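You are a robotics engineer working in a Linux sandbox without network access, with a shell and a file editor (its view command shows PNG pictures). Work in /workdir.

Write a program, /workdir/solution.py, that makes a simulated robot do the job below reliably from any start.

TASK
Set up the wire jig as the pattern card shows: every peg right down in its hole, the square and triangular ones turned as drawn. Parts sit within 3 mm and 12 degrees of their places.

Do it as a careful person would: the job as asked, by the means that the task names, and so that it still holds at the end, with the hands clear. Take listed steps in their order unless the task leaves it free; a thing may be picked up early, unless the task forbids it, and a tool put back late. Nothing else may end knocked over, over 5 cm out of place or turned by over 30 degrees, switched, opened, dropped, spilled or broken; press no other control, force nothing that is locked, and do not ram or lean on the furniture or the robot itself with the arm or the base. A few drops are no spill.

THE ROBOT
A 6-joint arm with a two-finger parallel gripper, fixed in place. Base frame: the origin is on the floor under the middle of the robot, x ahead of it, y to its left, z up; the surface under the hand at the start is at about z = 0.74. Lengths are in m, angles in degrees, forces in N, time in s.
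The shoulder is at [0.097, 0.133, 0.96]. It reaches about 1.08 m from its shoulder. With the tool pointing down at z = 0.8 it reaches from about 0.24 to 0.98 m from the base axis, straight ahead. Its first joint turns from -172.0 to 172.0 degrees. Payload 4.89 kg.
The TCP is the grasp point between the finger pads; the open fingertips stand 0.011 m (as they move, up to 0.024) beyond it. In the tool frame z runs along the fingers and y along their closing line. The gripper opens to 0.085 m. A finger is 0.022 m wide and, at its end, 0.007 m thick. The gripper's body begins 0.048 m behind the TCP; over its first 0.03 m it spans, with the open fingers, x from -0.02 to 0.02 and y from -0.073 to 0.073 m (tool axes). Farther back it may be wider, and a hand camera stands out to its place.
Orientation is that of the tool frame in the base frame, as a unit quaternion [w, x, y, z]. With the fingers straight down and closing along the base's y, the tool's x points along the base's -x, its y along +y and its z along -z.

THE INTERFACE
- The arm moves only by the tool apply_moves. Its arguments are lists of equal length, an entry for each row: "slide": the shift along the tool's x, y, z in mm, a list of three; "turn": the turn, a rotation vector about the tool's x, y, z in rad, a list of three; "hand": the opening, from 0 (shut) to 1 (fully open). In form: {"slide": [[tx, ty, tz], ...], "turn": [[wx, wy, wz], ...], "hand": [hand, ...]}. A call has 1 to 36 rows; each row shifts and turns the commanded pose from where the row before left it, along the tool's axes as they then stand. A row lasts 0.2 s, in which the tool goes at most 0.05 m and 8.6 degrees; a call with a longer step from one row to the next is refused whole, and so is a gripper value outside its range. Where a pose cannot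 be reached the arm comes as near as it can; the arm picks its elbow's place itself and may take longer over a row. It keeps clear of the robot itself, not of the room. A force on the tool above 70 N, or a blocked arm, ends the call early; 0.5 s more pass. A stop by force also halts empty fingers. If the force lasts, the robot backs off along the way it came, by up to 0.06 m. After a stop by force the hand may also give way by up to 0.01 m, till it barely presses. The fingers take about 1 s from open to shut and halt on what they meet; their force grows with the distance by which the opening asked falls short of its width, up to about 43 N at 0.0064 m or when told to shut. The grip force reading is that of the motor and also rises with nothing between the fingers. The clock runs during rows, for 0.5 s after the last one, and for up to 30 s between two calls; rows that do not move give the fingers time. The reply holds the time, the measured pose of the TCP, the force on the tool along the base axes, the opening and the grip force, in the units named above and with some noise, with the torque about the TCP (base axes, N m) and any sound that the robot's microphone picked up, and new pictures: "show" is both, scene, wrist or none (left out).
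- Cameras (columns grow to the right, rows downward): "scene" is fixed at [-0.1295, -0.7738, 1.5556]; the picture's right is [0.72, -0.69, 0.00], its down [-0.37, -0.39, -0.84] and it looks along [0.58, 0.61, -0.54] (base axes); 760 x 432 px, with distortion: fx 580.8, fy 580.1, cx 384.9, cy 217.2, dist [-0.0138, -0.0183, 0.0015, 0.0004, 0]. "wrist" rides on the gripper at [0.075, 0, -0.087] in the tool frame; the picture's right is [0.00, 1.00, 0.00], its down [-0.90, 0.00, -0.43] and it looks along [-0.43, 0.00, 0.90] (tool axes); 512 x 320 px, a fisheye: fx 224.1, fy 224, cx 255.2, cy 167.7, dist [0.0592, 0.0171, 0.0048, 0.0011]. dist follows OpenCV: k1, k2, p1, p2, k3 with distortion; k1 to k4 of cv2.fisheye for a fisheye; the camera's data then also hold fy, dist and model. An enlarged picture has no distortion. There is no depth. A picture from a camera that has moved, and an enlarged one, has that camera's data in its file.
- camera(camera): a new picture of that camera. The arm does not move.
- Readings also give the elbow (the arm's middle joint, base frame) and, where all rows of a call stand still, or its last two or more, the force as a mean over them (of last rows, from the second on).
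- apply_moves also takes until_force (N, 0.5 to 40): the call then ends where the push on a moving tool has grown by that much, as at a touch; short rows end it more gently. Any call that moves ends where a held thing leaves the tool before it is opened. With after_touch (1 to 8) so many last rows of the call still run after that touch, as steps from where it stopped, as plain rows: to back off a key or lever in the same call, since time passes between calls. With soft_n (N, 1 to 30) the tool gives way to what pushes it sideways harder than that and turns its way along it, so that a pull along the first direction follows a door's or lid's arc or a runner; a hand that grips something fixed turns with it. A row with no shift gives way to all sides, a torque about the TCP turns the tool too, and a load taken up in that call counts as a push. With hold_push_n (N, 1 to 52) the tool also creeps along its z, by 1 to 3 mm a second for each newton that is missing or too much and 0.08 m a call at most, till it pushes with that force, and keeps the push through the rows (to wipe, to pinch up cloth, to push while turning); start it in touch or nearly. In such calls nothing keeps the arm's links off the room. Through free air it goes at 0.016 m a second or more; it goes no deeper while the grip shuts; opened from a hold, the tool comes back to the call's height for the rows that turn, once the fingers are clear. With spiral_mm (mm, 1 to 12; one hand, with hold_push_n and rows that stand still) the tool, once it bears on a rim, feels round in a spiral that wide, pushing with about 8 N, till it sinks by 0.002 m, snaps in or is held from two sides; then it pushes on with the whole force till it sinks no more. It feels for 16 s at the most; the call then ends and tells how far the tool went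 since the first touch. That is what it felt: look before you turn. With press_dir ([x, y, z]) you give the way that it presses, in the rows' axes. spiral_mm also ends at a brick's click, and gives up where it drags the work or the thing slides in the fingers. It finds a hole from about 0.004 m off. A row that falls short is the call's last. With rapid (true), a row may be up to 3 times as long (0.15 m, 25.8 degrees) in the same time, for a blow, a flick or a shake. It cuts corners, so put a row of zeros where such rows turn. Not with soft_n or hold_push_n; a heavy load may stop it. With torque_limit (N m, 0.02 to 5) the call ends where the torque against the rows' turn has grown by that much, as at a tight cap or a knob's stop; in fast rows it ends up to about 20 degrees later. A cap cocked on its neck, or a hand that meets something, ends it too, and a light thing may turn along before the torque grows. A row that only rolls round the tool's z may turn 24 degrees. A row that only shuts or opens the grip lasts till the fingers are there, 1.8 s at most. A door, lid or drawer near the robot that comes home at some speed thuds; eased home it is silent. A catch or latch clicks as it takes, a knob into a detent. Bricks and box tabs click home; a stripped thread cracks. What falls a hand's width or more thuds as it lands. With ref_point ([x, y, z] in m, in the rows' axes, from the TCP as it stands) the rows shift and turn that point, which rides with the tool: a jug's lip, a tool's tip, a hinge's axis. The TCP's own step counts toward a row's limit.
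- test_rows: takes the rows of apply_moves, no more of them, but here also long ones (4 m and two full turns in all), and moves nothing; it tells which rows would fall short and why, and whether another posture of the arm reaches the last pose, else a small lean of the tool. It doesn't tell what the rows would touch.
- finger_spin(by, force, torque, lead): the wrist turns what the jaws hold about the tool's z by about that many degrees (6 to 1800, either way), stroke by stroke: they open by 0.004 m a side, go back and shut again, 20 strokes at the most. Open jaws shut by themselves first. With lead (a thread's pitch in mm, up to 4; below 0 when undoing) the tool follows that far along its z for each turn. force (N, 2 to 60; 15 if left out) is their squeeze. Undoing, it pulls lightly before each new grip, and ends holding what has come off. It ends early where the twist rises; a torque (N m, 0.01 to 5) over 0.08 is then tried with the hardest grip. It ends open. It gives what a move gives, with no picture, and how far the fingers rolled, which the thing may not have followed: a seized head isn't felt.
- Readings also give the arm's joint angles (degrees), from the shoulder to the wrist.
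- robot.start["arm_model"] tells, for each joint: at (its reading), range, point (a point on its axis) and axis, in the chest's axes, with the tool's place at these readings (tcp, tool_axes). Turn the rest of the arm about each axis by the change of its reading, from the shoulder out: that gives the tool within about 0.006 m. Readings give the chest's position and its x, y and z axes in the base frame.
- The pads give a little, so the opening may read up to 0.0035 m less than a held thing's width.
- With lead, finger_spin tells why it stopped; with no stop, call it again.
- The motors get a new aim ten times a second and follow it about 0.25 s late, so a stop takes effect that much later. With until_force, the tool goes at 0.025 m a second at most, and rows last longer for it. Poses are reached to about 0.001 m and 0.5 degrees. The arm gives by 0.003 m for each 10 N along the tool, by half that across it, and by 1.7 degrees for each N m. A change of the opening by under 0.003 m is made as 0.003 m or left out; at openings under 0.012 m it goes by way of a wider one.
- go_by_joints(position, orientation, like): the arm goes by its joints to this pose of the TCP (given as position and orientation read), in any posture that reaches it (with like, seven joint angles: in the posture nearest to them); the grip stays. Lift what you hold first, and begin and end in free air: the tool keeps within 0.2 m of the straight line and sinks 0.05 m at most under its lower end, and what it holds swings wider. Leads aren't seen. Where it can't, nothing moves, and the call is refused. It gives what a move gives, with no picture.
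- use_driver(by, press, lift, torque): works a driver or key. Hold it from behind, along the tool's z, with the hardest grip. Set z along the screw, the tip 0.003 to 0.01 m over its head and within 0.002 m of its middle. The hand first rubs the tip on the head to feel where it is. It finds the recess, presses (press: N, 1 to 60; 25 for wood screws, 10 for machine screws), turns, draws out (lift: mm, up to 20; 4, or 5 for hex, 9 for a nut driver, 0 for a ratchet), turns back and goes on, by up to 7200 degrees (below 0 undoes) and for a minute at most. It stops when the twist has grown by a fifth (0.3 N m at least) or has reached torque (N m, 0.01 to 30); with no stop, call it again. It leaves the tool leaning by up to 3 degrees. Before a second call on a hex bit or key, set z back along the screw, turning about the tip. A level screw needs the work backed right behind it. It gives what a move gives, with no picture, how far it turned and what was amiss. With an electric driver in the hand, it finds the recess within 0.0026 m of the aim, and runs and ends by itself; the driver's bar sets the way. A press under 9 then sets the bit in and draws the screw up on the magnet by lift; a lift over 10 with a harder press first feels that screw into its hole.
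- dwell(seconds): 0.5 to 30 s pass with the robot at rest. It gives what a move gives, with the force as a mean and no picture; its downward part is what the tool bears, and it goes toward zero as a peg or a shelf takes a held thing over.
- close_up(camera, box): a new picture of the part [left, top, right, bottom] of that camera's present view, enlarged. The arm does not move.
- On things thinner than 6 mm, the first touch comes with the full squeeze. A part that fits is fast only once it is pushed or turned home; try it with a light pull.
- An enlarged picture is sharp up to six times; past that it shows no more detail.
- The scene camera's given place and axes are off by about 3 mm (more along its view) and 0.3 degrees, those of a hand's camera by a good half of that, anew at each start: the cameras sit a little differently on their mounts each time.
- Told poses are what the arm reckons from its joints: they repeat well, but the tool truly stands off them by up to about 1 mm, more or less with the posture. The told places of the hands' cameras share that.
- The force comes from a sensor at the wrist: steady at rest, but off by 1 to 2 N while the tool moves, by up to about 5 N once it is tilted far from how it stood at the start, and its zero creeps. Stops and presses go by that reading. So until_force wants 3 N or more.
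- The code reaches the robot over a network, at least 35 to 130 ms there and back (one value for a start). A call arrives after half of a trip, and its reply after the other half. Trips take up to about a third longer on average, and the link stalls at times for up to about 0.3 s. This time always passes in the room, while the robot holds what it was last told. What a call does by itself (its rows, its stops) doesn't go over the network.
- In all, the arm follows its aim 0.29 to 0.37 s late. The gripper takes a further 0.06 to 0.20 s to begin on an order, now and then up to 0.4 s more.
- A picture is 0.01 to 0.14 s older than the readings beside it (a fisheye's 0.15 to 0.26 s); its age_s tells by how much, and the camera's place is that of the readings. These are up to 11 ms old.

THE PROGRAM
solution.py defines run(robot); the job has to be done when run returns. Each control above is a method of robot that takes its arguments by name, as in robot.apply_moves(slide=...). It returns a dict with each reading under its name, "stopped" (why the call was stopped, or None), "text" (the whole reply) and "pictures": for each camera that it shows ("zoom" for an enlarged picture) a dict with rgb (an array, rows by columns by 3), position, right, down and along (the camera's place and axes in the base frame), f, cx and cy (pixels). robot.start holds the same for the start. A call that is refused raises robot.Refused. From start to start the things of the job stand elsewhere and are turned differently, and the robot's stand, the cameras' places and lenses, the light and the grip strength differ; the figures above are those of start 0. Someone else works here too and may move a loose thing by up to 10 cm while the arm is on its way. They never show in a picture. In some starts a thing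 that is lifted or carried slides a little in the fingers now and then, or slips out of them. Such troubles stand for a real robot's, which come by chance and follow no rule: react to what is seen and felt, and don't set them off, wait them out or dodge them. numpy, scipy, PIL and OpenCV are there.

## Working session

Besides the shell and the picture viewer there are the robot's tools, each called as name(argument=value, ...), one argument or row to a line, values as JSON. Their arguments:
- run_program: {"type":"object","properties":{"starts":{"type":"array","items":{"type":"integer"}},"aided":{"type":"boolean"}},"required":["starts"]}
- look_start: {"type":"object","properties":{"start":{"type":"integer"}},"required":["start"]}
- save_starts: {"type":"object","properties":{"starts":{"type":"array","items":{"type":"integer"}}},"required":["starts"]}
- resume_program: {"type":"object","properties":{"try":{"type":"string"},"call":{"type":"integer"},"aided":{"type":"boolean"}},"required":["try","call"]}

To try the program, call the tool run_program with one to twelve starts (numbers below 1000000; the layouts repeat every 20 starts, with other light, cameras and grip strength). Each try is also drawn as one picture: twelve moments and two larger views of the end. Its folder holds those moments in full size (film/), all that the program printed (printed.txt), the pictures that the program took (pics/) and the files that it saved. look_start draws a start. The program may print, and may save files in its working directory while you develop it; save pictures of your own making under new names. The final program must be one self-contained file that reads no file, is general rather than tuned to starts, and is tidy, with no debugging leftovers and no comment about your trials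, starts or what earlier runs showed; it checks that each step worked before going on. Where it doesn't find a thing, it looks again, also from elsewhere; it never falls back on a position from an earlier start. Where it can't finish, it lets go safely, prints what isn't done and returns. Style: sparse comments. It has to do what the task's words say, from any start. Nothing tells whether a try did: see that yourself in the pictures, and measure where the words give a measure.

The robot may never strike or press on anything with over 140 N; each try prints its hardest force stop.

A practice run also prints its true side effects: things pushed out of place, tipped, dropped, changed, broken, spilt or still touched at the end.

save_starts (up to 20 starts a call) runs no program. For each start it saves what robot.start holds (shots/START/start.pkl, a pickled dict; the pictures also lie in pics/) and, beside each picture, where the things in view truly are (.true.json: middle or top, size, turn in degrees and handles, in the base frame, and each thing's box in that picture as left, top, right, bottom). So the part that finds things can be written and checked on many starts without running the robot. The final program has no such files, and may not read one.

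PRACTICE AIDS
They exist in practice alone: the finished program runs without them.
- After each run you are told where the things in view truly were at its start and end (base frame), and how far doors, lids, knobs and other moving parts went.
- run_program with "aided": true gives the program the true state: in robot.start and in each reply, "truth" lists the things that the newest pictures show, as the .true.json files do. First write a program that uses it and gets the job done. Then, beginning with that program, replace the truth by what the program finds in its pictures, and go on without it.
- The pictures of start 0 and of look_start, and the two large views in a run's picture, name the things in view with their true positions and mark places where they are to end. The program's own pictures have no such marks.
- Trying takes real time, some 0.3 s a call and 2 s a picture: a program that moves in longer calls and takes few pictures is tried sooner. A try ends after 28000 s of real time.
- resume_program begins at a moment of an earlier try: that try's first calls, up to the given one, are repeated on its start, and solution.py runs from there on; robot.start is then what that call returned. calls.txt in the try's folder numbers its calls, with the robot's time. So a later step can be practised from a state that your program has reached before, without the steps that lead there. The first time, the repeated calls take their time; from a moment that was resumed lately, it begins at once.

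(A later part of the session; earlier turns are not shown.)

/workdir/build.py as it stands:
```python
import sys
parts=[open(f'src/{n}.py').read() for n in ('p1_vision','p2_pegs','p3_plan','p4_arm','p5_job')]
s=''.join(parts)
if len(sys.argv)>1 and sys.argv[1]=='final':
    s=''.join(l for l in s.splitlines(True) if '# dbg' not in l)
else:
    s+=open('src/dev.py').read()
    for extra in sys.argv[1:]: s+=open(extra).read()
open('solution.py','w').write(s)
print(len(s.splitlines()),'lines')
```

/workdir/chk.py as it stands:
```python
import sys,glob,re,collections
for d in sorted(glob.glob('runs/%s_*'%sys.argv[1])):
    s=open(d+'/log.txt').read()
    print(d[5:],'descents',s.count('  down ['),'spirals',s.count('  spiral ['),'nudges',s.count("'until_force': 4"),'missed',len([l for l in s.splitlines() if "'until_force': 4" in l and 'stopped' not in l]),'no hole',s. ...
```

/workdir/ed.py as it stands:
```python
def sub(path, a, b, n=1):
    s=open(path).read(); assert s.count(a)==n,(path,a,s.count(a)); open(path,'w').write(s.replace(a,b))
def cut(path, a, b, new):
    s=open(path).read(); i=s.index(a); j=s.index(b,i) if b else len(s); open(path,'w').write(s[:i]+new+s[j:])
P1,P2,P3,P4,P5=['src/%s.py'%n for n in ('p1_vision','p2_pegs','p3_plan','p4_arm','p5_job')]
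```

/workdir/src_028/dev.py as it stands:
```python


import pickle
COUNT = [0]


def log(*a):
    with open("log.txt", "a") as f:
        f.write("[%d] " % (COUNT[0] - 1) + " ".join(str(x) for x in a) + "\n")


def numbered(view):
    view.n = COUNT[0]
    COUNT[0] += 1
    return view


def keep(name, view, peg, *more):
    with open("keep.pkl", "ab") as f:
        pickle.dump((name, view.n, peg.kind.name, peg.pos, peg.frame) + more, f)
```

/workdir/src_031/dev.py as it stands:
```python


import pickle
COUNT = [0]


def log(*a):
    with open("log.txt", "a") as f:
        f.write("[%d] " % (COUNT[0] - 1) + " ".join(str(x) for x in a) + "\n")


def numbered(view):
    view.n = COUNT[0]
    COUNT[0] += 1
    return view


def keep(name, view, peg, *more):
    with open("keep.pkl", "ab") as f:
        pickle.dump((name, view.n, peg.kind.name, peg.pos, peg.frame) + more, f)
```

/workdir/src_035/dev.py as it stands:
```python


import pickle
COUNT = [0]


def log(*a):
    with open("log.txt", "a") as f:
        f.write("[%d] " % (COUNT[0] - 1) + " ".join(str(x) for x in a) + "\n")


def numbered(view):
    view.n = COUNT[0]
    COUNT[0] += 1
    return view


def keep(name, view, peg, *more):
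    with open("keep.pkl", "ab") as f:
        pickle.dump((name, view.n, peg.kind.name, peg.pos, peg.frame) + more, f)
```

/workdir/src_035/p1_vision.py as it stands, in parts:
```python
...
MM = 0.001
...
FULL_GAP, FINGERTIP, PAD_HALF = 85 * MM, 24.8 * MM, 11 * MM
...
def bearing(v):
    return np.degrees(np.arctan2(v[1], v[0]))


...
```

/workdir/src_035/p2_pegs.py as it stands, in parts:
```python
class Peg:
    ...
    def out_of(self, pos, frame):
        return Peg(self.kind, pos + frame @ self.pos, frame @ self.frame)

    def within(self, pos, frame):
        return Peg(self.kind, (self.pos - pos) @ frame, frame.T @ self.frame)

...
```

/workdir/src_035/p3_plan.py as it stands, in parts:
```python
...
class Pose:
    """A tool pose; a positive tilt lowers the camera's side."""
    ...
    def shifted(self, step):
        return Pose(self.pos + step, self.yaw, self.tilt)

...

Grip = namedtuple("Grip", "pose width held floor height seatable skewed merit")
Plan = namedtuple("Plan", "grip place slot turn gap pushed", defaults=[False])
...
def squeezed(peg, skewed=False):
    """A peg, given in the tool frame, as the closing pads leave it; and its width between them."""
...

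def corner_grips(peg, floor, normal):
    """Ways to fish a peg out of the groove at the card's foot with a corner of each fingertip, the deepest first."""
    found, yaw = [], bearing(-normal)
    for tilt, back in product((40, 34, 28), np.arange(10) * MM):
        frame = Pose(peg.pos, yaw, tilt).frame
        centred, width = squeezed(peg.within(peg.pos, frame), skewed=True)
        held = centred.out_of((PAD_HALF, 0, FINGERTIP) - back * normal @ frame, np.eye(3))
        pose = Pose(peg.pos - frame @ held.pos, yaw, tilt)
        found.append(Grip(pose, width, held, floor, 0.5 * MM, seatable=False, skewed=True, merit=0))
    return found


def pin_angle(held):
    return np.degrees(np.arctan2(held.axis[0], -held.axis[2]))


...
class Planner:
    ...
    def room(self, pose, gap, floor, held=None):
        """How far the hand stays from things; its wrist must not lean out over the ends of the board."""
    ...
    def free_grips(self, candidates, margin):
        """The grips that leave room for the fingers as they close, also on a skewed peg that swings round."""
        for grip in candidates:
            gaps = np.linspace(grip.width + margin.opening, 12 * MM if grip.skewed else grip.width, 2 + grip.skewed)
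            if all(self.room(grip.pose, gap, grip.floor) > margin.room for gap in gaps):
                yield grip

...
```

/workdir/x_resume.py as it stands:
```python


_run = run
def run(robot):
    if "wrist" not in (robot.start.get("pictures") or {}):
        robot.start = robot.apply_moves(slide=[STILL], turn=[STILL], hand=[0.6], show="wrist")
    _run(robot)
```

run_program(
  starts=[91,92,93,94,95,96],
)

```text
start 91: the program ran to its end; ended at 1149 s after 767 calls; force stops 0; side effects: none; picture: runs/036_start91/film.png
truly, at the start (base frame, m): large round peg middle [0.625, -0.26, 0.769], turned -90.0 degrees; medium round peg middle [0.625, 0.13, 0.769], turned -90.0 degrees; medium round peg middle [0.775, -0.232, 0.767], turned -149.0 degrees; medium round peg middle [0.57, 0.23, 0.769], turned -90.0 degrees; square peg middle [0.57, 0.13, 0.769], turned -45.0 degrees; square peg middle [0.662, -0.387, 0.767], turned -176.0 degrees; triangular peg middle [0.622, 0.179, 0.769], turned -60.0 degrees; small round peg middle [0.604, -0.174, 0.767], turned -90.0 degrees; small round peg middle [0.68, 0.13, 0.769], turned -90.0 degrees; small round peg middle [0.57, -0.26, 0.769], turned -90.0 degrees; small round peg middle [0.57, 0.18, 0.769], turned -90.0 degrees; small round peg middle [0.68, -0.26, 0.769], turned -90.0 degrees; small round peg middle [0.625, 0.23, 0.769], turned -90.0 degrees; steel peg plate middle [0.625, -0.04, 0.76], turned -90.0 degrees; grey project board middle [0.625, -0.04, 0.752], turned -90.0 degrees
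truly, at the end (base frame, m): large round peg middle [0.625, -0.039, 0.773], turned -90.0 degrees; medium round peg middle [0.607, -0.093, 0.773], turned -59.0 degrees; medium round peg middle [0.679, -0.04, 0.773], turned -148.0 degrees; medium round peg middle [0.607, 0.014, 0.773], turned -90.0 degrees; square peg middle [0.661, -0.003, 0.773], turned -180.0 degrees; square peg middle [0.661, -0.076, 0.773], turned -85.0 degrees; triangular peg middle [0.568, -0.04, 0.773], turned -95.0 degrees; small round peg middle [0.643, -0.111, 0.773], turned 0.0 degrees; small round peg middle [0.571, -0.076, 0.773], turned -21.0 degrees; small round peg middle [0.571, -0.003, 0.773], turned -11.0 degrees; small round peg middle [0.679, 0.032, 0.773], turned -65.0 degrees; small round peg middle [0.793, -0.113, 0.746], turned 0.0 degrees; small round peg middle [0.643, 0.032, 0.773], turned -90.0 degrees; steel peg plate middle [0.625, -0.04, 0.76], turned -90.0 degrees; grey project board middle [0.625, -0.04, 0.752], turned -90.0 degrees; pattern card middle [0.897, -0.04, 0.873], turned -90.0 degrees
Setback: practice drop
Setback: practice drop
Setback: practice drop
Setback: the peg has left the fingers
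Setback: the fingers did not close on the peg
Setback: the peg has left the fingers
Setback: the fingers did not close on the peg
Setback: the fingers did not close on the peg
Setback: the fingers did not close on the peg
Setback: the fingers did not close on the peg
Setback: the fingers did not close on the peg
Setback: the fingers did not close on the peg
Setback: the fingers did not close on the peg
Not done: no peg in I7

start 92: the program ran to its end; ended at 662 s after 462 calls; force stops 0; side effects: none; picture: runs/036_start92/film.png
truly, at the start (base frame, m): large round peg middle [0.675, -0.36, 0.769], turned -90.0 degrees; medium round peg middle [0.675, 0.03, 0.769], turned -90.0 degrees; medium round peg middle [0.754, -0.278, 0.767], turned 135.0 degrees; medium round peg middle [0.62, 0.13, 0.769], turned -90.0 degrees; square peg middle [0.62, 0.03, 0.769], turned -45.0 degrees; square peg middle [0.71, -0.474, 0.767], turned -20.0 degrees; triangular peg middle [0.672, 0.079, 0.769], turned -60.0 degrees; small round peg middle [0.624, -0.266, 0.767], turned 32.0 degrees; small round peg middle [0.73, 0.03, 0.769], turned -90.0 degrees; small round peg middle [0.62, -0.36, 0.769], turned -90.0 degrees; small round peg middle [0.62, 0.08, 0.769], turned -90.0 degrees; small round peg middle [0.73, -0.36, 0.769], turned -90.0 degrees; small round peg middle [0.675, 0.13, 0.769], turned -90.0 degrees
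truly, at the end (base frame, m): large round peg middle [0.675, -0.14, 0.773], turned -90.0 degrees; medium round peg middle [0.729, -0.14, 0.773], turned -60.0 degrees; medium round peg middle [0.657, -0.194, 0.773], turned 125.0 degrees; medium round peg middle [0.657, -0.086, 0.773], turned -90.0 degrees; square peg middle [0.711, -0.104, 0.773], turned -90.0 degrees; square peg middle [0.711, -0.176, 0.773], turned 0.0 degrees; triangular peg middle [0.622, -0.137, 0.773], turned 150.0 degrees; small round peg middle [0.693, -0.212, 0.773], turned 103.0 degrees; small round peg middle [0.621, -0.104, 0.773], turned -120.0 degrees; small round peg middle [0.729, -0.212, 0.773], turned -90.0 degrees; small round peg middle [0.729, -0.068, 0.773], turned -90.0 degrees; small round peg middle [0.621, -0.176, 0.773], turned -60.0 degrees; small round peg middle [0.693, -0.068, 0.773], turned -79.0 degrees; steel peg plate middle [0.675, -0.14, 0.76], turned -90.0 degrees; grey project board middle [0.675, -0.14, 0.752], turned -90.0 degrees; pattern card middle [0.947, -0.14, 0.873], turned -90.0 degrees
Setback: the fingers did not close on the peg
Setback: practice drop
Setback: the peg has left the fingers
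All 13 pegs are in their holes.

start 93: the program ran to its end; ended at 702 s after 502 calls; force stops 0; side effects: none; picture: runs/036_start93/film.png
truly, at the start (base frame, m): large round peg middle [0.625, -0.26, 0.769], turned -90.0 degrees; medium round peg middle [0.625, 0.13, 0.769], turned -90.0 degrees; medium round peg middle [0.726, -0.177, 0.767], turned -139.0 degrees; medium round peg middle [0.57, 0.23, 0.769], turned -90.0 degrees; square peg middle [0.574, 0.074, 0.76], turned 174.0 degrees; square peg middle [0.631, -0.345, 0.767], turned 116.0 degrees; triangular peg middle [0.622, 0.178, 0.769], turned -60.0 degrees; small round peg middle [0.57, -0.21, 0.769], turned -90.0 degrees; small round peg middle [0.68, 0.13, 0.769], turned -90.0 degrees; small round peg middle [0.57, -0.26, 0.769], turned -90.0 degrees; small round peg middle [0.57, 0.18, 0.769], turned -90.0 degrees; small round peg middle [0.68, -0.26, 0.769], turned -90.0 degrees; small round peg middle [0.625, 0.23, 0.769], turned -90.0 degrees; steel peg plate middle [0.625, -0.04, 0.76], turned -90.0 degrees; grey project board middle [0.625, -0.04, 0.752], turned -90.0 degrees; pattern card middle [0.899, -0.035, 0.873], turned -90.0 degrees
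truly, at the end (base frame, m): large round peg middle [0.625, -0.04, 0.773], turned -90.0 degrees; medium round peg middle [0.607, -0.094, 0.773], turned 34.0 degrees; medium round peg middle [0.679, -0.04, 0.773], turned -139.0 degrees; medium round peg middle [0.607, 0.014, 0.773], turned -90.0 degrees; square peg middle [0.661, -0.004, 0.773], turned -89.0 degrees; square peg middle [0.661, -0.076, 0.773], turned 90.0 degrees; triangular peg middle [0.568, -0.04, 0.773], turned -91.0 degrees; small round peg middle [0.571, -0.076, 0.773], turned -60.0 degrees; small round peg middle [0.571, -0.004, 0.773], turned -121.0 degrees; small round peg middle [0.643, -0.112, 0.773], turned -90.0 degrees; small round peg middle [0.679, 0.032, 0.773], turned -90.0 degrees; small round peg middle [0.679, -0.112, 0.773], turned -90.0 degrees; small round peg middle [0.643, 0.032, 0.773], turned -90.0 degrees; steel peg plate middle [0.625, -0.04, 0.76], turned -90.0 degrees; grey project board middle [0.625, -0.04, 0.752], turned -90.0 degrees; pattern card middle [0.899, -0.035, 0.873], turned -90.0 degrees
Setback: practice drop
Setback: practice drop
Setback: practice drop
All 13 pegs are in their holes.

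start 94: the program ran to its end; ended at 1144 s after 711 calls; force stops 0; side effects: none; picture: runs/036_start94/film.png
truly, at the start (base frame, m): large round peg middle [0.675, -0.21, 0.769], turned -90.0 degrees; medium round peg middle [0.675, 0.18, 0.769], turned -90.0 degrees; medium round peg middle [0.825, -0.176, 0.767], turned 15.0 degrees; medium round peg middle [0.62, 0.28, 0.769], turned -90.0 degrees; square peg middle [0.62, 0.18, 0.769], turned -45.0 degrees; square peg middle [0.685, -0.33, 0.767], turned -118.0 degrees; triangular peg middle [0.672, 0.229, 0.769], turned -60.0 degrees; small round peg middle [0.651, -0.127, 0.767], turned 52.0 degrees; small round peg middle [0.73, 0.18, 0.769], turned -90.0 degrees; small round peg middle [0.62, -0.21, 0.769], turned -90.0 degrees; small round peg middle [0.62, 0.23, 0.769], turned -90.0 degrees; small round peg middle [0.73, -0.21, 0.769], turned -90.0 degrees; small round peg middle [0.675, 0.28, 0.769], turned -90.0 degrees
truly, at the end (base frame, m): large round peg middle [0.675, 0.01, 0.773], turned -89.0 degrees; medium round peg middle [0.657, -0.044, 0.773], turned -60.0 degrees; medium round peg middle [0.729, 0.01, 0.773], turned 14.0 degrees; medium round peg middle [0.657, 0.064, 0.773], turned -90.0 degrees; square peg middle [0.711, 0.046, 0.773], turned -90.0 degrees; square peg middle [0.711, -0.026, 0.773], turned -90.0 degrees; triangular peg middle [0.617, 0.01, 0.773], turned -90.0 degrees; small round peg middle [0.621, 0.046, 0.773], turned 59.0 degrees; small round peg middle [0.621, -0.026, 0.773], turned -92.0 degrees; small round peg middle [0.693, -0.062, 0.773], turned -56.0 degrees; small round peg middle [0.729, 0.082, 0.773], turned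 -90.0 degrees; small round peg middle [0.729, -0.062, 0.773], turned -90.0 degrees; small round peg middle [0.693, 0.082, 0.773], turned -90.0 degrees; steel peg plate middle [0.675, 0.01, 0.76], turned -90.0 degrees; grey project board middle [0.675, 0.01, 0.752], turned -90.0 degrees; pattern card middle [0.947, 0.01, 0.873], turned -90.0 degrees
Setback: practice drop
Setback: practice drop
Setback: practice drop
Setback: practice drop
Setback: practice drop
All 13 pegs are in their holes.

start 95: the program ran to its end; ended at 756 s after 534 calls; force stops 0; side effects: none; picture: runs/036_start95/film.png
truly, at the start (base frame, m): large round peg middle [0.725, -0.31, 0.769], turned -90.0 degrees; medium round peg middle [0.725, 0.08, 0.769], turned -90.0 degrees; medium round peg middle [0.849, -0.231, 0.767], turned 158.0 degrees; medium round peg middle [0.67, 0.18, 0.769], turned -90.0 degrees; square peg middle [0.673, 0.03, 0.76], turned 11.0 degrees; square peg middle [0.725, -0.36, 0.769], turned -45.0 degrees; triangular peg middle [0.722, 0.129, 0.769], turned -60.0 degrees; small round peg middle [0.67, -0.26, 0.769], turned -90.0 degrees; small round peg middle [0.78, 0.08, 0.769], turned -90.0 degrees; small round peg middle [0.67, -0.31, 0.769], turned -90.0 degrees; small round peg middle [0.67, 0.13, 0.769], turned -90.0 degrees; small round peg middle [0.78, -0.31, 0.769], turned -90.0 degrees; small round peg middle [0.725, 0.18, 0.769], turned -90.0 degrees; steel peg plate middle [0.725, -0.09, 0.76], turned -90.0 degrees; grey project board middle [0.725, -0.09, 0.752], turned -90.0 degrees
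truly, at the end (base frame, m): large round peg middle [0.725, -0.09, 0.773], turned -160.0 degrees; medium round peg middle [0.707, -0.144, 0.773], turned -60.0 degrees; medium round peg middle [0.779, -0.09, 0.773], turned 159.0 degrees; medium round peg middle [0.707, -0.036, 0.773], turned -90.0 degrees; square peg middle [0.761, -0.054, 0.773], turned -90.0 degrees; square peg middle [0.761, -0.126, 0.773], turned 1.0 degrees; triangular peg middle [0.667, -0.09, 0.773], turned -90.0 degrees; small round peg middle [0.779, -0.162, 0.773], turned -90.0 degrees; small round peg middle [0.779, -0.018, 0.773], turned -90.0 degrees; small round peg middle [0.743, -0.162, 0.773], turned -90.0 degrees; small round peg middle [0.743, -0.018, 0.773], turned -90.0 degrees; small round peg middle [0.671, -0.054, 0.773], turned -120.0 degrees; small round peg middle [0.671, -0.126, 0.773], turned -139.0 degrees; steel peg plate middle [0.725, -0.09, 0.76], turned -90.0 degrees; grey project board middle [0.725, -0.09, 0.752], turned -90.0 degrees; pattern card middle [1.0, -0.112, 0.873], turned -90.0 degrees
Setback: practice drop
Setback: practice drop
Setback: practice drop
Setback: practice drop
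All 13 pegs are in their holes.

start 96: the program ran to its end; ended at 1035 s after 682 calls; force stops 0; side effects: none; picture: runs/036_start96/film.png
truly, at the start (base frame, m): large round peg middle [0.675, -0.31, 0.769], turned -90.0 degrees; medium round peg middle [0.675, 0.08, 0.769], turned -90.0 degrees; medium round peg middle [0.745, -0.212, 0.761], turned 179.0 degrees; medium round peg middle [0.62, 0.18, 0.769], turned -90.0 degrees; square peg middle [0.62, 0.08, 0.769], turned -45.0 degrees; square peg middle [0.675, -0.438, 0.767], turned -55.0 degrees; triangular peg middle [0.672, 0.129, 0.769], turned -60.0 degrees; small round peg middle [0.636, -0.225, 0.767], turned 67.0 degrees; small round peg middle [0.698, 0.036, 0.767], turned 106.0 degrees; small round peg middle [0.62, -0.31, 0.769], turned -90.0 degrees; small round peg middle [0.62, 0.13, 0.769], turned -90.0 degrees; small round peg middle [0.73, -0.31, 0.769], turned -90.0 degrees; small round peg middle [0.675, 0.18, 0.769], turned -90.0 degrees
truly, at the end (base frame, m): large round peg middle [0.675, -0.09, 0.773], turned -90.0 degrees; medium round peg middle [0.729, -0.09, 0.773], turned -78.0 degrees; medium round peg middle [0.657, -0.144, 0.773], turned -171.0 degrees; medium round peg middle [0.657, -0.036, 0.773], turned -46.0 degrees; square peg middle [0.711, -0.054, 0.773], turned -90.0 degrees; square peg middle [0.711, -0.126, 0.773], turned -89.0 degrees; triangular peg middle [0.617, -0.09, 0.773], turned -91.0 degrees; small round peg middle [0.693, -0.162, 0.773], turned 157.0 degrees; small round peg middle [0.693, -0.018, 0.773], turned -179.0 degrees; small round peg middle [0.729, -0.162, 0.773], turned -90.0 degrees; small round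 peg middle [0.621, -0.054, 0.773], turned -120.0 degrees; small round peg middle [0.621, -0.126, 0.773], turned -165.0 degrees; small round peg middle [0.729, -0.018, 0.773], turned -90.0 degrees; steel peg plate middle [0.675, -0.09, 0.76], turned -90.0 degrees; grey project board middle [0.675, -0.09, 0.752], turned -90.0 degrees; pattern card middle [0.951, -0.061, 0.873], turned -90.0 degrees
Setback: practice drop
Setback: practice drop
Setback: practice drop
Setback: practice drop
All 13 pegs are in their holes.
```

```bash
cd /workdir; python3 chk.py 036 | cut -c1-250; grep -v "^\[[0-9-]*\]    apply" runs/036_start91/log.txt | grep -n -A200 "TEST DROP" | grep -E "DROP|SETBACK|peg small|plan|grip|floor" | cut -c1-200 | tail -70
```

```text
036_start91 descents 12 spirals 2 nudges 2 missed 0 no hole 0 ['[-0.21  0.38  0.  ] -0.0'] ['practice drop', 'practice drop', 'practice drop', 'the peg has left the fingers', 'the fingers did not close on the peg', 'the peg has left the fingers', 'th
036_start92 descents 12 spirals 5 nudges 4 missed 1 no hole 0 ['[-0.2  -0.17  0.  ] 0.01'] ['the fingers did not close on the peg', 'practice drop', 'the peg has left the fingers']
036_start93 descents 13 spirals 5 nudges 2 missed 0 no hole 0 ['[-0.19 -0.08  0.  ] 0.01'] ['practice drop', 'practice drop', 'practice drop']
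036_start94 descents 14 spirals 5 nudges 4 missed 0 no hole 0 ['[-0.09 -0.52  0.  ] -0.03'] ['practice drop', 'practice drop', 'practice drop', 'practice drop', 'practice drop']
036_start95 descents 14 spirals 2 nudges 3 missed 0 no hole 0 ['[-0.29 -0.25  0.  ] 0.04'] ['practice drop', 'practice drop', 'practice drop', 'practice drop']
036_start96 descents 15 spirals 3 nudges 3 missed 0 no hole 0 ['[-0.44  0.04  0.  ] -0.0'] ['practice drop', 'practice drop', 'practice drop', 'practice drop']
101:[48] TEST DROP square [657. -10. 848.]
102-[48] SETBACK practice drop
126-[56]   plan grip yaw -85 tilt 0 place yaw -90 tilt -26 None gap 28.0 
127-[56]   grip gap 16.0 of 16.0 [-3.4 -0.  20.5]
130-[59]   plan grip yaw 90 tilt -50 place yaw -45 tilt 40 C6 gap 28.0 
131-[59]   floor felt at -0.4
132-[59]   grip gap 16.0 of 16.0 [-1.6  0.  24.7]
143-[64] peg small round [624.  230.  774.2] lean 0.1 pin 67 face -2.2 agree 0.99
144-[64]   plan grip yaw 0 tilt 0 place yaw 0 tilt 0 A5 gap 24.0 
145-[64]   grip gap 12.0 of 12.0 [-0.7 -0.  17.7]
155-[69] peg small round [ 569.4 -260.   773.3] lean 0.1 pin -24 face -1.0 agree 1.00
156-[69]   plan grip yaw 0 tilt 0 place yaw 0 tilt 0 I7 gap 24.0 
157-[69]   grip gap 12.0 of 12.0 [ 0.2  0.  19.8]
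158:[69] TEST DROP small round [ 597. -222.  849.]
159-[69] SETBACK practice drop
185-[77] peg small round [568.9 180.2 773.5] lean 0.2 pin 9 face 0.3 agree 1.00
186-[77]   plan grip yaw 0 tilt 0 place yaw 0 tilt 0 A7 gap 24.0 
187-[77]   grip gap 12.0 of 12.0 [-0.6 -0.  17.5]
188:[77] TEST DROP small round [615. 117. 846.]
189-[77] SETBACK practice drop
215-[86] peg small round [ 597.2 -241.9  770.2] lean 89.9 pin -158 face 19.2 agree 0.94
216-[86]   plan grip yaw 22 tilt 0 place yaw 90 tilt -0 None gap 24.0 
217-[86]   floor felt at -0.6
218-[86]   grip gap 11.6 of 12.0 [ 0.3  0.  20.6]
220-[89] peg small round [501.8 -28.1 757.8] lean 90.0 pin -90 face 89.6 agree 0.93
221-[89]   plan grip yaw 90 tilt -50 place yaw 90 tilt 40 C1 gap 24.0 
222-[89]   floor felt at -0.2
223-[89]   grip gap 11.6 of 12.0 [-4.   0.  25.4]
234-[94] peg small round [ 679.1 -259.8  773.7] lean 0.1 pin -22 face -0.9 agree 0.99
235-[94]   plan grip yaw 0 tilt 0 place yaw 0 tilt 0 I7 gap 24.0 
236-[94]   grip gap 12.0 of 12.0 [ 0.6  0.  17.8]
237-[94] SETBACK the peg has left the fingers
265-[103] peg small round [ 792.7 -108.9  745.7] lean 90.1 pin -92 face -96.1 agree 0.80
266-[103]   plan grip yaw -0 tilt 40 place yaw 0 tilt 0 None gap 41.7 
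267-[103]   floor felt at 0.7
268-[103]   grip gap 0.0 of 29.7 [ 7.5  4.7 32.2]
269-[103] SETBACK the fingers did not close on the peg
297-[111] peg small round [679.1 130.2 773.6] lean 0.1 pin 13 face 0.3 agree 0.99
298-[111]   plan grip yaw 0 tilt 0 place yaw 0 tilt 0 A7 gap 24.0 
299-[111]   grip gap 12.0 of 12.0 [ 0.5  0.  18.5]
300-[111] SETBACK the peg has left the fingers
328-[120] peg small round [ 792.9 -108.9  745.4] lean 90.1 pin -90 face -120.3 agree 0.89
329-[120]   plan grip yaw -0 tilt 40 place yaw 0 tilt 0 None gap 41.5 
330-[120]   floor felt at 0.9
331-[120]   grip gap 0.0 of 29.5 [ 8.   4.7 31.9]
332-[120] SETBACK the fingers did not close on the peg
360-[128] peg small round [569.  180.1 774.4] lean 0.1 pin 46 face -17.9 agree 0.99
361-[128]   plan grip yaw 0 tilt 0 place yaw 0 tilt 0 A7 gap 24.0 
362-[128]   grip gap 12.0 of 12.0 [ 0.4 -0.  17.5]
372-[133] peg small round [678.6 130.1 774.6] lean 0.3 pin 13 face -0.0 agree 0.99
373-[133]   plan grip yaw -30 tilt 0 place yaw 30 tilt 0 G1 gap 24.0 
374-[133]   grip gap 12.0 of 12.0 [-0.1 -0.  19.3]
384-[139] peg small round [ 793.  -108.9  745.6] lean 90.1 pin -90 face -111.1 agree 0.91
385-[139]   plan grip yaw -0 tilt 40 place yaw 0 tilt 0 None gap 41.5 
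386-[139]   floor felt at 0.6
387-[139]   grip gap 0.0 of 29.5 [ 7.6  4.7 32.1]
388-[139] SETBACK the fingers did not close on the peg
```

View /workdir/runs/036_start91/film.png

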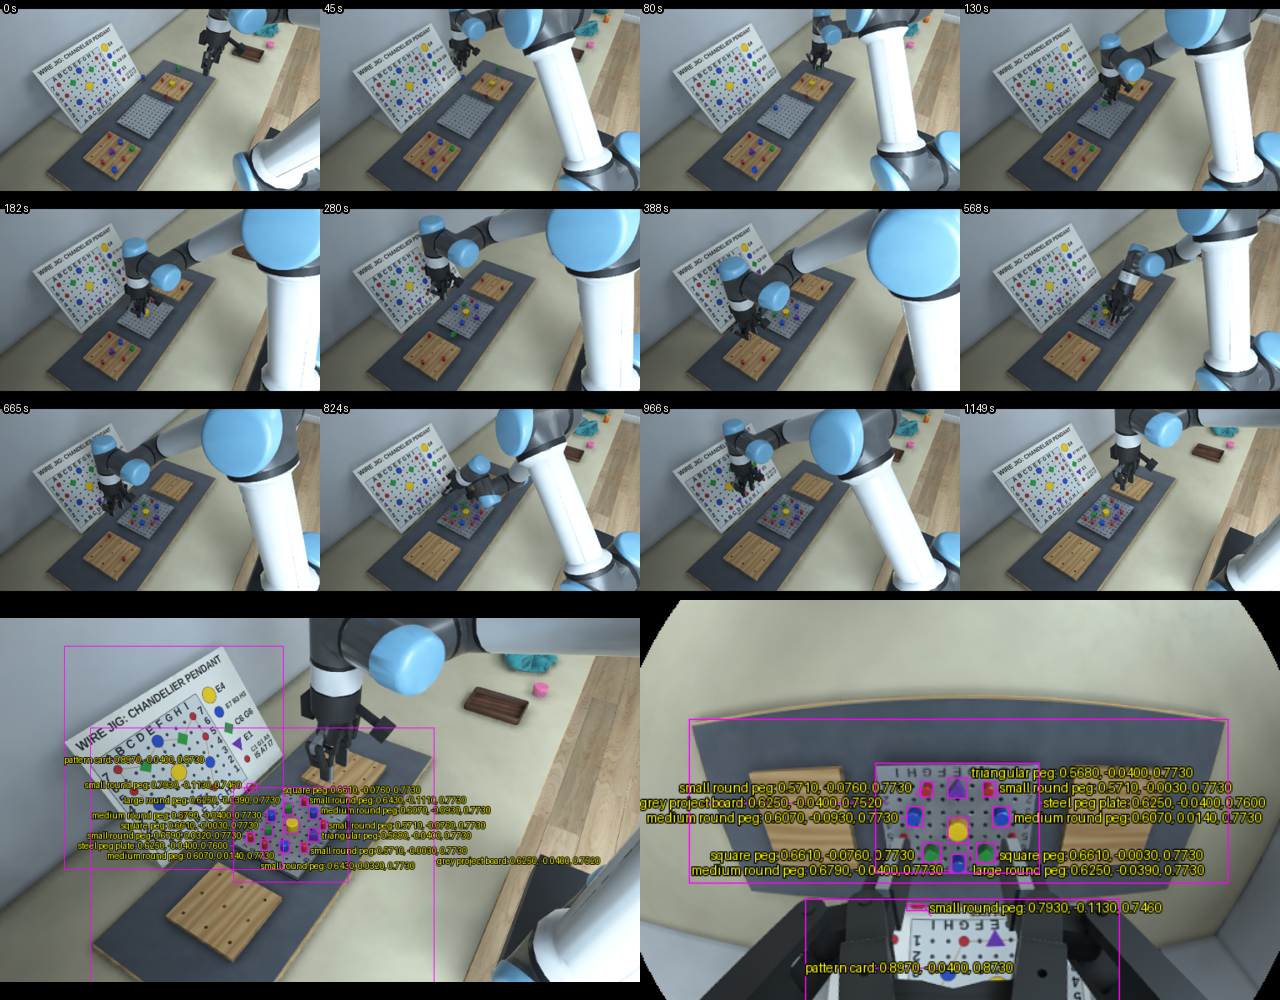

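```bash
cd /workdir; grep -n -E "card|chart|mount" runs/036_start91/log.txt | head -8 | cut -c1-300; awk '/^\[94\] peg small/,/^\[103\] SETBACK/' runs/036_start91/log.txt | cut -c1-190 | head -90; cat x_groove.py
```

```text
15:[6] mount [ 1.27 -0.87  0.43 -2.55  2.48  0.86  0.31  2.34 -0.33 -0.01] rms 0.132 [ 0.6238 -0.0397  0.7677] yaw -0.044
18:[8] card pitch 0.025561406776426442
19:[8] card [0.24166541 0.0599555  0.0921098 ] [-8.65596326e-01  3.31074301e-04  5.00742340e-01] 13
23:[11] chart [[[175.0, 397.0], [-158.0, -397.0]], [[80.0, 147.0], [-79.0, 293.0]], [[80.0, -147.0], [-79.0, -294.0]]]
272:[54] chart [[[175.0, 398.0], [-158.0, -397.0]], [[80.0, 293.0], [-78.0, 147.0]], [[80.0, -294.0], [-78.0, -148.0]]]
404:[75] chart [[[175.0, 398.0], [-158.0, -397.0]], [[80.0, -294.0], [-78.0, -148.0]], [[81.0, 147.0], [-79.0, 293.0]]]
447:[83] chart [[[175.0, 398.0], [-158.0, -398.0]], [[80.0, 147.0], [-79.0, 293.0]], [[80.0, -294.0], [-79.0, -148.0]]]
556:[100] chart [[[176.0, 398.0], [-158.0, -397.0]], [[81.0, -294.0], [-78.0, -148.0]], [[80.0, 147.0], [-79.0, 294.0]]]
[94] peg small round [ 679.1 -259.8  773.7] lean 0.1 pin -22 face -0.9 agree 0.99
[94]   plan grip yaw 0 tilt 0 place yaw 0 tilt 0 I7 gap 24.0 
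[94]    apply 1 {} [ 679.4 -259.8  846.1] 0.0236 [0.3, 0.2, 0.4] None
[94]    apply 1 {} [ 679.5 -259.8  846.1] 0.0236 [0.2, 0.1, 0.2] None
[94]    apply 1 {} [ 678.1 -259.6  846. ] 0.0236 [0.3, -0.1, 0.3] None
[94]    apply 1 {} [ 679.3 -259.8  846.1] 0.0236 [-0.1, 0.3, 0.2] None
[94]    apply 12 {'until_force': 5} [ 679.7 -260.3  791.5] 0.0236 [0.0, 0.1, 0.0] None
[94]    apply 1 {} [ 679.7 -260.2  791.5] 0.012 [0.0, 0.2, 0.0] None
[94]   grip gap 12.0 of 12.0 [ 0.6  0.  17.8]
[94]    apply 4 {} [ 679.7 -260.   846.5] 0.012 [0.3, -0.1, -0.1] None
[94]    apply 7 {} [ 677.8 -111.6  847. ] 0.0 [0.1, -0.2, 0.0] stopped in row 7: the held thing left the tool; the commande
[94]    apply 1 {} [ 677.8 -111.7  847. ] 0.0 [0.1, -0.4, -0.4] None
[94] SETBACK the peg has left the fingers
[94]    apply 7 {} [ 663.9  -39.6 1037.7] 0.0 [-0.1, 0.1, -0.3] None
[95] plate holes 61 52
[95] follow [0.01 0.09 0.  ] -0.02
[95]    apply 6 {} [679.   20.8 902.4] 0.0 [-0.1, -0.1, -0.1] None
[96]    apply 5 {} [ 679.1 -100.   902.6] 0.0 [0.4, 0.3, 0.2] None
[97]   holes 50 [-0.02 -0.27 -0.34]
[97]   holes 51 [-0.02 -0.14 -0.19]
[97]   seated? E7 [0.2 0.1 0.5] lean 0.4 turn 4.9 agree 0.98
[97]   pin contrast 0.02 facing 0.91
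[97]   seated? G6 [-0.1  0.1  0.3] lean 0.2 turn 3.6 agree 0.99
[97]   pin contrast 0.01 facing 0.88
[97]   seated? I5 [-0.1  0.1  0.3] lean 0.5 turn 0.3 agree 0.93
[97]   pin contrast 0.02 facing 0.84
[97]   seated? E4 [-0.2  0.1 -0.1] lean 0.4 turn -1.6 agree 0.93
[97]   pin contrast 0.01 facing 0.96
[97]   seated? B3 [-0.1 -0.2  0.2] lean 0.3 turn -1.5 agree 0.95
[97]   pin contrast 0.01 facing 1.00
[97]   seated? H3 [-0.1  0.1  0.1] lean 0.3 turn 1.7 agree 0.95
[97]   pin contrast 0.01 facing 0.88
[97]   seated? E1 [ 0.6 -0.4  0. ] lean 0.3 turn -4.7 agree 0.88
[97]   pin contrast 0.01 facing 0.95
[97]   seated? C6 [-0.1  0.1  0.4] lean 0.1 turn 0.2 agree 1.00
[97]   pin contrast 0.02 facing 0.96
[97]   seated? A5 [ 0.  -0.   0.6] lean 0.6 turn 3.2 agree 0.94
[97]   pin contrast 0.02 facing 0.98
[97]   seated? C1 [0.1 0.2 0.5] lean 0.1 turn -0.3 agree 0.91
[97]   pin contrast 0.01 facing 0.98
[97]    apply 10 {} [ 664.3  230.7 1031.4] 0.0 [0.4, -0.1, 0.0] None
[98]    apply 9 {} [ 663.5  -39.9 1031.4] 0.0 [0.7, 0.1, 0.2] None
[99]    apply 9 {} [ 662.8 -310.  1031.8] 0.0 [0.1, 0.1, 0.2] None
[100] chart [[[176.0, 398.0], [-158.0, -397.0]], [[81.0, -294.0], [-78.0, -148.0]], [[80.0, 147.0], [-79.0, 294.0]]]
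[100] survey 3 [('sm', 783, -106), ('sm', 679, 130), ('sm', 569, 180)]
[100]    apply 11 {} [801.  -26.9 847.4] 0.0 [0.2, 0.0, 0.2] None
[101]    apply 4 {} [ 800.3 -106.7  847.3] 0.0 [-0.2, 0.2, 0.2] None
[102]    apply 14 {} [ 792.1 -116.1  847.4] 0.0 [0.2, -0.2, 0.1] None
[103]   pin contrast 2.02 facing 0.57
[103] peg small round [ 792.7 -108.9  745.7] lean 90.1 pin -92 face -96.1 agree 0.80
[103]   plan grip yaw -0 tilt 40 place yaw 0 tilt 0 None gap 41.7 
[103]    apply 18 {} [ 778.  -113.7  847.8] 0.0416 [0.0, 0.1, 0.5] None
[103]    apply 1 {} [ 778.  -113.7  847.6] 0.0416 [0.0, 0.2, 0.5] None
[103]    apply 1 {} [ 778.9 -113.3  847.5] 0.0416 [0.0, 0.2, 0.4] None
[103]    apply 1 {} [ 777.9 -113.7  847.6] 0.0416 [-0.1, 0.1, 0.2] None
[103]    apply 14 {'until_force': 5} [ 777.9 -113.9  780.4] 0.0416 [0.0, -0.1, 0.2] None
[103]    apply 5 {'until_force': 5} [ 777.8 -113.7  775.9] 0.0416 [0.4, 0.5, 0.8] stopped in row 5: the force on the tool changed by as much a
[103]   floor felt at 0.7
[103]    apply 1 {} [ 777.8 -113.7  775.9] 0.0416 [0.2, 0.2, 0.9] None
[103]    apply 1 {} [ 777.1 -113.8  777.3] 0.0 [-0.7, 0.3, 3.3] None
[103]   grip gap 0.0 of 29.7 [ 7.5  4.7 32.2]
[103]    apply 1 {} [ 778.  -113.5  776.1] 0.042 [-0.1, 0.0, 0.6] None
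[103] SETBACK the fingers did not close on the peg


DONE = {}
_insert = Job.insert
def insert(self, plan, gripped):
    arm, bench = self.arm, self.bench
    name = gripped.kind.name
    if name not in DONE and len(self.seated) >= 0:
        DONE[name] = 1
        y = -0.22 + 0.075 * (len(DONE) - 1)
        g = np.random.default_rng(int(abs(arm.mount[0]) * 1e9) % 10 ** 6 + len(DONE))
        start = Pose(bench.point(g.uniform(0.163, 0.182), y - 0.03, CRUISE))
        self.travel(start)
        low = start.at_height(g.uniform(0.812, 0.84))
        arm.go(low, step=0.01)
        slides, turns, frame = arm.rows([low.shifted(np.array([0, 0.11, 0]))], g.uniform(0.02, 0.035), 7.5)
        arm.robot.apply_moves(slide=slides, turn=turns, hand=[(arm.gap + 0.008) / FULL_GAP] * len(slides))
        arm.read(arm.robot.apply_moves(slide=[[0, 0, -40]], turn=[STILL], hand=[0.3]))
        arm.adopt(); arm.holding = None; arm.opening = 0.3 * FULL_GAP
        log("TEST DROP", name, (arm.pos * 1000).round())
        raise Setback("practice drop")
    _insert(self, plan, gripped)
Job.insert = insert
```

```bash
cd /workdir; for d in runs/*; do [ -f $d/printed.txt ] || continue; n=$(grep -c "left the fingers" $d/printed.txt); p=$(grep -c "practice" $d/printed.txt); l=$(tail -1 $d/printed.txt); if [ "$n" != 0 ] || [[ "$l" != All* ]]; then echo "$d left=$n practice=$p | $l"; fi; done | tail -70; ls runs | wc -l
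```

```text
runs/011_start21 left=0 practice=0 | Done: all 13 pegs are in their holes.
runs/011_start22 left=0 practice=0 | Done: all 13 pegs are in their holes.
runs/011_start23 left=0 practice=0 | Done: all 13 pegs are in their holes.
runs/011_start24 left=0 practice=0 | Done: all 13 pegs are in their holes.
runs/011_start25 left=10 practice=0 | Not done: no peg in E1
runs/011_start26 left=0 practice=0 | Done: all 13 pegs are in their holes.
runs/011_start27 left=8 practice=0 | Not done: no peg in E1
runs/011_start28 left=0 practice=0 | Done: all 13 pegs are in their holes.
runs/011_start29 left=0 practice=0 | Done: all 13 pegs are in their holes.
runs/011_start30 left=1 practice=0 | Done: all 13 pegs are in their holes.
runs/012_start0 left=0 practice=0 |       ["joints allow a turn about the tool's z of: [230.0, -110.0]", 'the tool went since the first touch: [0.0009, -0.0001, 0.0]']
runs/013_start27 left=0 practice=0 | Not done: no peg in E1
runs/014_start27 left=2 practice=0 | Done: all 13 pegs are in their holes.
runs/015_start31 left=3 practice=4 | Done: all 13 pegs are in their holes.
runs/015_start32 left=0 practice=5 | Done: all 13 pegs are in their holes.
runs/015_start33 left=0 practice=5 | Done: all 13 pegs are in their holes.
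runs/015_start34 left=2 practice=5 | Done: all 13 pegs are in their holes.
runs/015_start35 left=0 practice=5 | Done: all 13 pegs are in their holes.
runs/015_start36 left=0 practice=5 | Done: all 13 pegs are in their holes.
runs/016_start37 left=0 practice=5 | Done: all 13 pegs are in their holes.
runs/016_start38 left=1 practice=5 | Done: all 13 pegs are in their holes.
runs/016_start39 left=0 practice=4 | Done: all 13 pegs are in their holes.
runs/016_start40 left=0 practice=5 | Not done: no peg in E7
runs/016_start41 left=0 practice=5 | Done: all 13 pegs are in their holes.
runs/016_start42 left=0 practice=1 | Done: all 13 pegs are in their holes.
runs/017_start40 left=0 practice=5 | Done: all 13 pegs are in their holes.
runs/017_start42 left=2 practice=5 | Done: all 13 pegs are in their holes.
runs/017_start43 left=1 practice=3 | Done: all 13 pegs are in their holes.
runs/017_start44 left=0 practice=3 | Not done: no peg in E7
runs/017_start45 left=0 practice=3 | Done: all 13 pegs are in their holes.
runs/017_start46 left=0 practice=5 | Done: all 13 pegs are in their holes.
runs/018_start61 left=0 practice=0 | Done: all 13 pegs are in their holes.
runs/018_start62 left=0 practice=0 | Done: all 13 pegs are in their holes.
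runs/018_start63 left=0 practice=0 | Done: all 13 pegs are in their holes.
runs/018_start64 left=0 practice=0 | Done: all 13 pegs are in their holes.
runs/018_start65 left=1 practice=0 | Done: all 13 pegs are in their holes.
runs/018_start70 left=0 practice=0 | Done: all 13 pegs are in their holes.
runs/018_start71 left=0 practice=0 | Done: all 13 pegs are in their holes.
runs/018_start72 left=0 practice=0 | Done: all 13 pegs are in their holes.
runs/018_start74 left=1 practice=0 | Done: all 13 pegs are in their holes.
runs/018_start79 left=0 practice=0 | Done: all 13 pegs are in their holes.
runs/019_start81 left=0 practice=5 | Not done: no peg in E4, E7, E1, G6
runs/019_start82 left=0 practice=5 | Not done: no peg in H3, G6
runs/019_start83 left=0 practice=5 | Not done: no peg in E7, E1, G6
runs/020_start81 left=0 practice=5 | Not done: no peg in C1
runs/020_start82 left=0 practice=4 | Done: all 13 pegs are in their holes.
runs/020_start83 left=0 practice=5 | Not done: no peg in G6, C1
runs/020_start84 left=3 practice=5 | Not done: no peg in H3, E1, C1
runs/021_start81 left=0 practice=5 | Not done: no peg in G6, C1
runs/021_start85 left=0 practice=5 | Not done: no peg in H3, G1
runs/021_start90 left=3 practice=5 | Not done: no peg in H3, E1
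runs/022_start86 left=1 practice=0 | Done: all 13 pegs are in their holes.
runs/022_start87 left=1 practice=0 | Done: all 13 pegs are in their holes.
runs/025_start1010 left=2 practice=0 | Not done: no peg in C1
runs/025_start1014 left=2 practice=0 | All 13 pegs are in their holes.
runs/026_start1010 left=2 practice=0 | All 13 pegs are in their holes.
runs/027_start11 left=0 practice=0 | 
runs/027_start14 left=0 practice=0 | 
runs/027_start19 left=0 practice=0 | 
runs/027_start25 left=0 practice=0 | 
runs/027_start3 left=0 practice=0 | 
runs/029_start55 left=1 practice=5 | All 13 pegs are in their holes.
runs/029_start58 left=0 practice=2 | Not done: no peg in A7
runs/032_start66 left=1 practice=5 | All 13 pegs are in their holes.
runs/032_start75 left=0 practice=4 | Not done: no peg in E1
runs/032_start78 left=2 practice=5 | All 13 pegs are in their holes.
runs/033_start75 left=0 practice=0 | Not done: no peg in E1
runs/034_start75 left=0 practice=0 | 
runs/036_start91 left=2 practice=3 | Not done: no peg in I7
runs/036_start92 left=1 practice=1 | All 13 pegs are in their holes.
136
```

```bash
cd /workdir; sed -n 1,60p src/p1_vision.py; grep -n "KINDS" -A8 src/p2_pegs.py | head -30; tail -5 runs/036_start91/calls.txt | cut -c1-150
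```

```text
"""Sets up the wire jig: reads the pattern card, then seats every peg in its hole."""
from collections import namedtuple
from functools import lru_cache
from itertools import islice, product

import cv2
import numpy as np
from scipy.ndimage import map_coordinates
from scipy.optimize import least_squares
from scipy.spatial import cKDTree
from scipy.spatial.transform import Rotation

MM = 0.001
UP = np.array([0.0, 0.0, 1.0])

# Sizes of the parts.
BOARD_T, HOLDER_T, PLATE_T = 12 * MM, 12 * MM, 16 * MM
PLATE_HALF = (80 * MM, 98 * MM)
ROWS, COLS, PITCH, HOLE_D = 7, 9, 18 * MM, 5.7 * MM
CARD_PITCH, CARD_DOT = 27 * MM, 7 * MM
HEAD, PIN = 20 * MM, 9.5 * MM
ALL_SLOTS = list(product(range(ROWS), range(COLS)))
SLOTS = np.array(ALL_SLOTS)

# Where the search for the plate begins, and a height at which the hand and a held peg pass over all pegs.
AHEAD = np.array([0.65, 0.0, 0.74 + BOARD_T + PLATE_T])
CRUISE = AHEAD[2] + 0.08

# The hand: pads in the tool frame, and the turns that keep camera and wrist clear of the table.
DOWN, ACROSS = np.diag([-1.0, 1.0, -1.0]), np.array([0.0, 1.0, 0.0])
FULL_GAP, FINGERTIP, PAD_HALF = 85 * MM, 24.8 * MM, 11 * MM
MAX_YAW, TILTS = 120, (-50, 40)
STILL = [0.0, 0.0, 0.0]

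# How far a fit may shift (mm) and turn (degrees) a peg along the base axes.
RESTING, LEANING = (30, 30, 30, 0.2, 0.2, 90), (30, 30, 30, 60, 60, 90)
SEATED, NEARBY = (0.3, 0.3, 2, 0.3, 0.3, 15), (2, 2, 2, 0.5, 0.5, 3)


class Setback(Exception):
    """A step did not go as planned."""


def rot_z(deg):
    c, s = np.cos(np.radians(deg)), np.sin(np.radians(deg))
    return np.array([[c, -s, 0], [s, c, 0], [0, 0, 1]])


def rot_y(deg):
    c, s = np.cos(np.radians(deg)), np.sin(np.radians(deg))
    return np.array([[c, 0, s], [0, 1, 0], [-s, 0, c]])


def rot(vec):
    return cv2.Rodrigues(np.asarray(vec, float))[0]


def unit(v):
    return v / np.linalg.norm(v)

207:    for kind in KINDS:
208-        for outline in outlines(view.mask(kind, 0.8), (0.3 * CARD_PITCH * view.scale(point)) ** 2):
209-            shape = convex(cv2.perspectiveTransform(outline[None], mapping)[0])
210-            middle = centroid(shape)
211-            gaps = np.linalg.norm(grid_points(SLOTS, 1.0)[:, :2] - middle, axis=1)
212-            if gaps.min() < 0.3:
213-                angles = np.linspace(0, 2 * np.pi, 120, endpoint=False)
214-                extent = (Kind.ring(angles)[:, :2] @ (shape - middle).T).max(1)
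215-                turn = np.angle(-extent @ np.exp(1j * kind.sides * angles), deg=True) / max(kind.sides, 1)
763 1142.9 s apply_moves
764 1143.0 s close_up
765 1144.8 s apply_moves
766 1144.9 s close_up
767 1148.8 s apply_moves
```

```bash
cd /workdir; python3 - <<'E'
from ed import *
sub(P3,'''Grip = namedtuple("Grip", "pose width held floor height seatable skewed merit")''','''Grip = namedtuple("Grip", "pose width held floor height seatable skewed merit leeway", defaults=[0])''')
cut(P3,'def corner_grips','def pin_angle','''def corner_grips(peg, floor, normal):
    """Ways to fish a peg out of the groove at the card's foot with a corner of each fingertip, the deepest first.

    The fingertips feel their way in, and have leeway to come as far as the card."""
    found, yaw = [], bearing(-normal)
    for tilt, back in product((40, 34, 28), np.arange(8) * MM):
        frame = Pose(peg.pos, yaw, tilt).frame
        centred, width = squeezed(peg.within(peg.pos, frame), skewed=True)
        held = centred.out_of((PAD_HALF, 0, FINGERTIP) - back * normal @ frame, np.eye(3))
        pose = Pose(peg.pos - frame @ held.pos, yaw, tilt)
        found.append(Grip(pose, width, held, floor, 0.5 * MM, False, True, 0, leeway=normal * 6 * MM))
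    return found


''')
sub(P3,'''self.room(grip.pose, gap, grip.floor) > margin.room for gap in gaps''','''self.room(grip.pose.shifted(grip.leeway), gap, grip.floor) > margin.room for gap in gaps''')
E
python3 build.py x_resume.py
```

```text
1407 lines
```

resume_program(
  try="036_start91",
  call=767,
)

```text
start 91: the program ran to its end; ended at 1589 s after 279 calls; force stops 0; side effects: none; picture: runs/037_start91/film.png
truly, at the start (base frame, m): large round peg middle [0.625, -0.26, 0.769], turned -90.0 degrees; medium round peg middle [0.625, 0.13, 0.769], turned -90.0 degrees; medium round peg middle [0.775, -0.232, 0.767], turned -149.0 degrees; medium round peg middle [0.57, 0.23, 0.769], turned -90.0 degrees; square peg middle [0.57, 0.13, 0.769], turned -45.0 degrees; square peg middle [0.662, -0.387, 0.767], turned -176.0 degrees; triangular peg middle [0.622, 0.179, 0.769], turned -60.0 degrees; small round peg middle [0.604, -0.174, 0.767], turned -90.0 degrees; small round peg middle [0.68, 0.13, 0.769], turned -90.0 degrees; small round peg middle [0.57, -0.26, 0.769], turned -90.0 degrees; small round peg middle [0.57, 0.18, 0.769], turned -90.0 degrees; small round peg middle [0.68, -0.26, 0.769], turned -90.0 degrees; small round peg middle [0.625, 0.23, 0.769], turned -90.0 degrees; steel peg plate middle [0.625, -0.04, 0.76], turned -90.0 degrees; grey project board middle [0.625, -0.04, 0.752], turned -90.0 degrees
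truly, at the end (base frame, m): large round peg middle [0.625, -0.039, 0.773], turned -90.0 degrees; medium round peg middle [0.607, -0.093, 0.773], turned -59.0 degrees; medium round peg middle [0.679, -0.04, 0.773], turned -148.0 degrees; medium round peg middle [0.607, 0.014, 0.773], turned -90.0 degrees; square peg middle [0.661, -0.003, 0.773], turned -180.0 degrees; square peg middle [0.661, -0.076, 0.773], turned -85.0 degrees; triangular peg middle [0.568, -0.04, 0.773], turned -95.0 degrees; small round peg middle [0.643, -0.112, 0.773], turned 0.0 degrees; small round peg middle [0.571, -0.076, 0.773], turned -21.0 degrees; small round peg middle [0.571, -0.003, 0.773], turned -11.0 degrees; small round peg middle [0.679, 0.032, 0.773], turned -65.0 degrees; small round peg middle [0.509, -0.041, 0.758], turned -3.0 degrees; small round peg middle [0.643, 0.032, 0.773], turned -90.0 degrees; steel peg plate middle [0.625, -0.04, 0.76], turned -90.0 degrees; grey project board middle [0.625, -0.04, 0.752], turned -90.0 degrees; pattern card middle [0.902, -0.038, 0.873], turned -90.0 degrees
Setback: the fingers did not close on the peg
Setback: the fingers did not close on the peg
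Setback: the fingers did not close on the peg
Setback: the fingers did not close on the peg
Setback: the fingers did not close on the peg
Setback: the peg has left the fingers
Not done: no peg in I7
```

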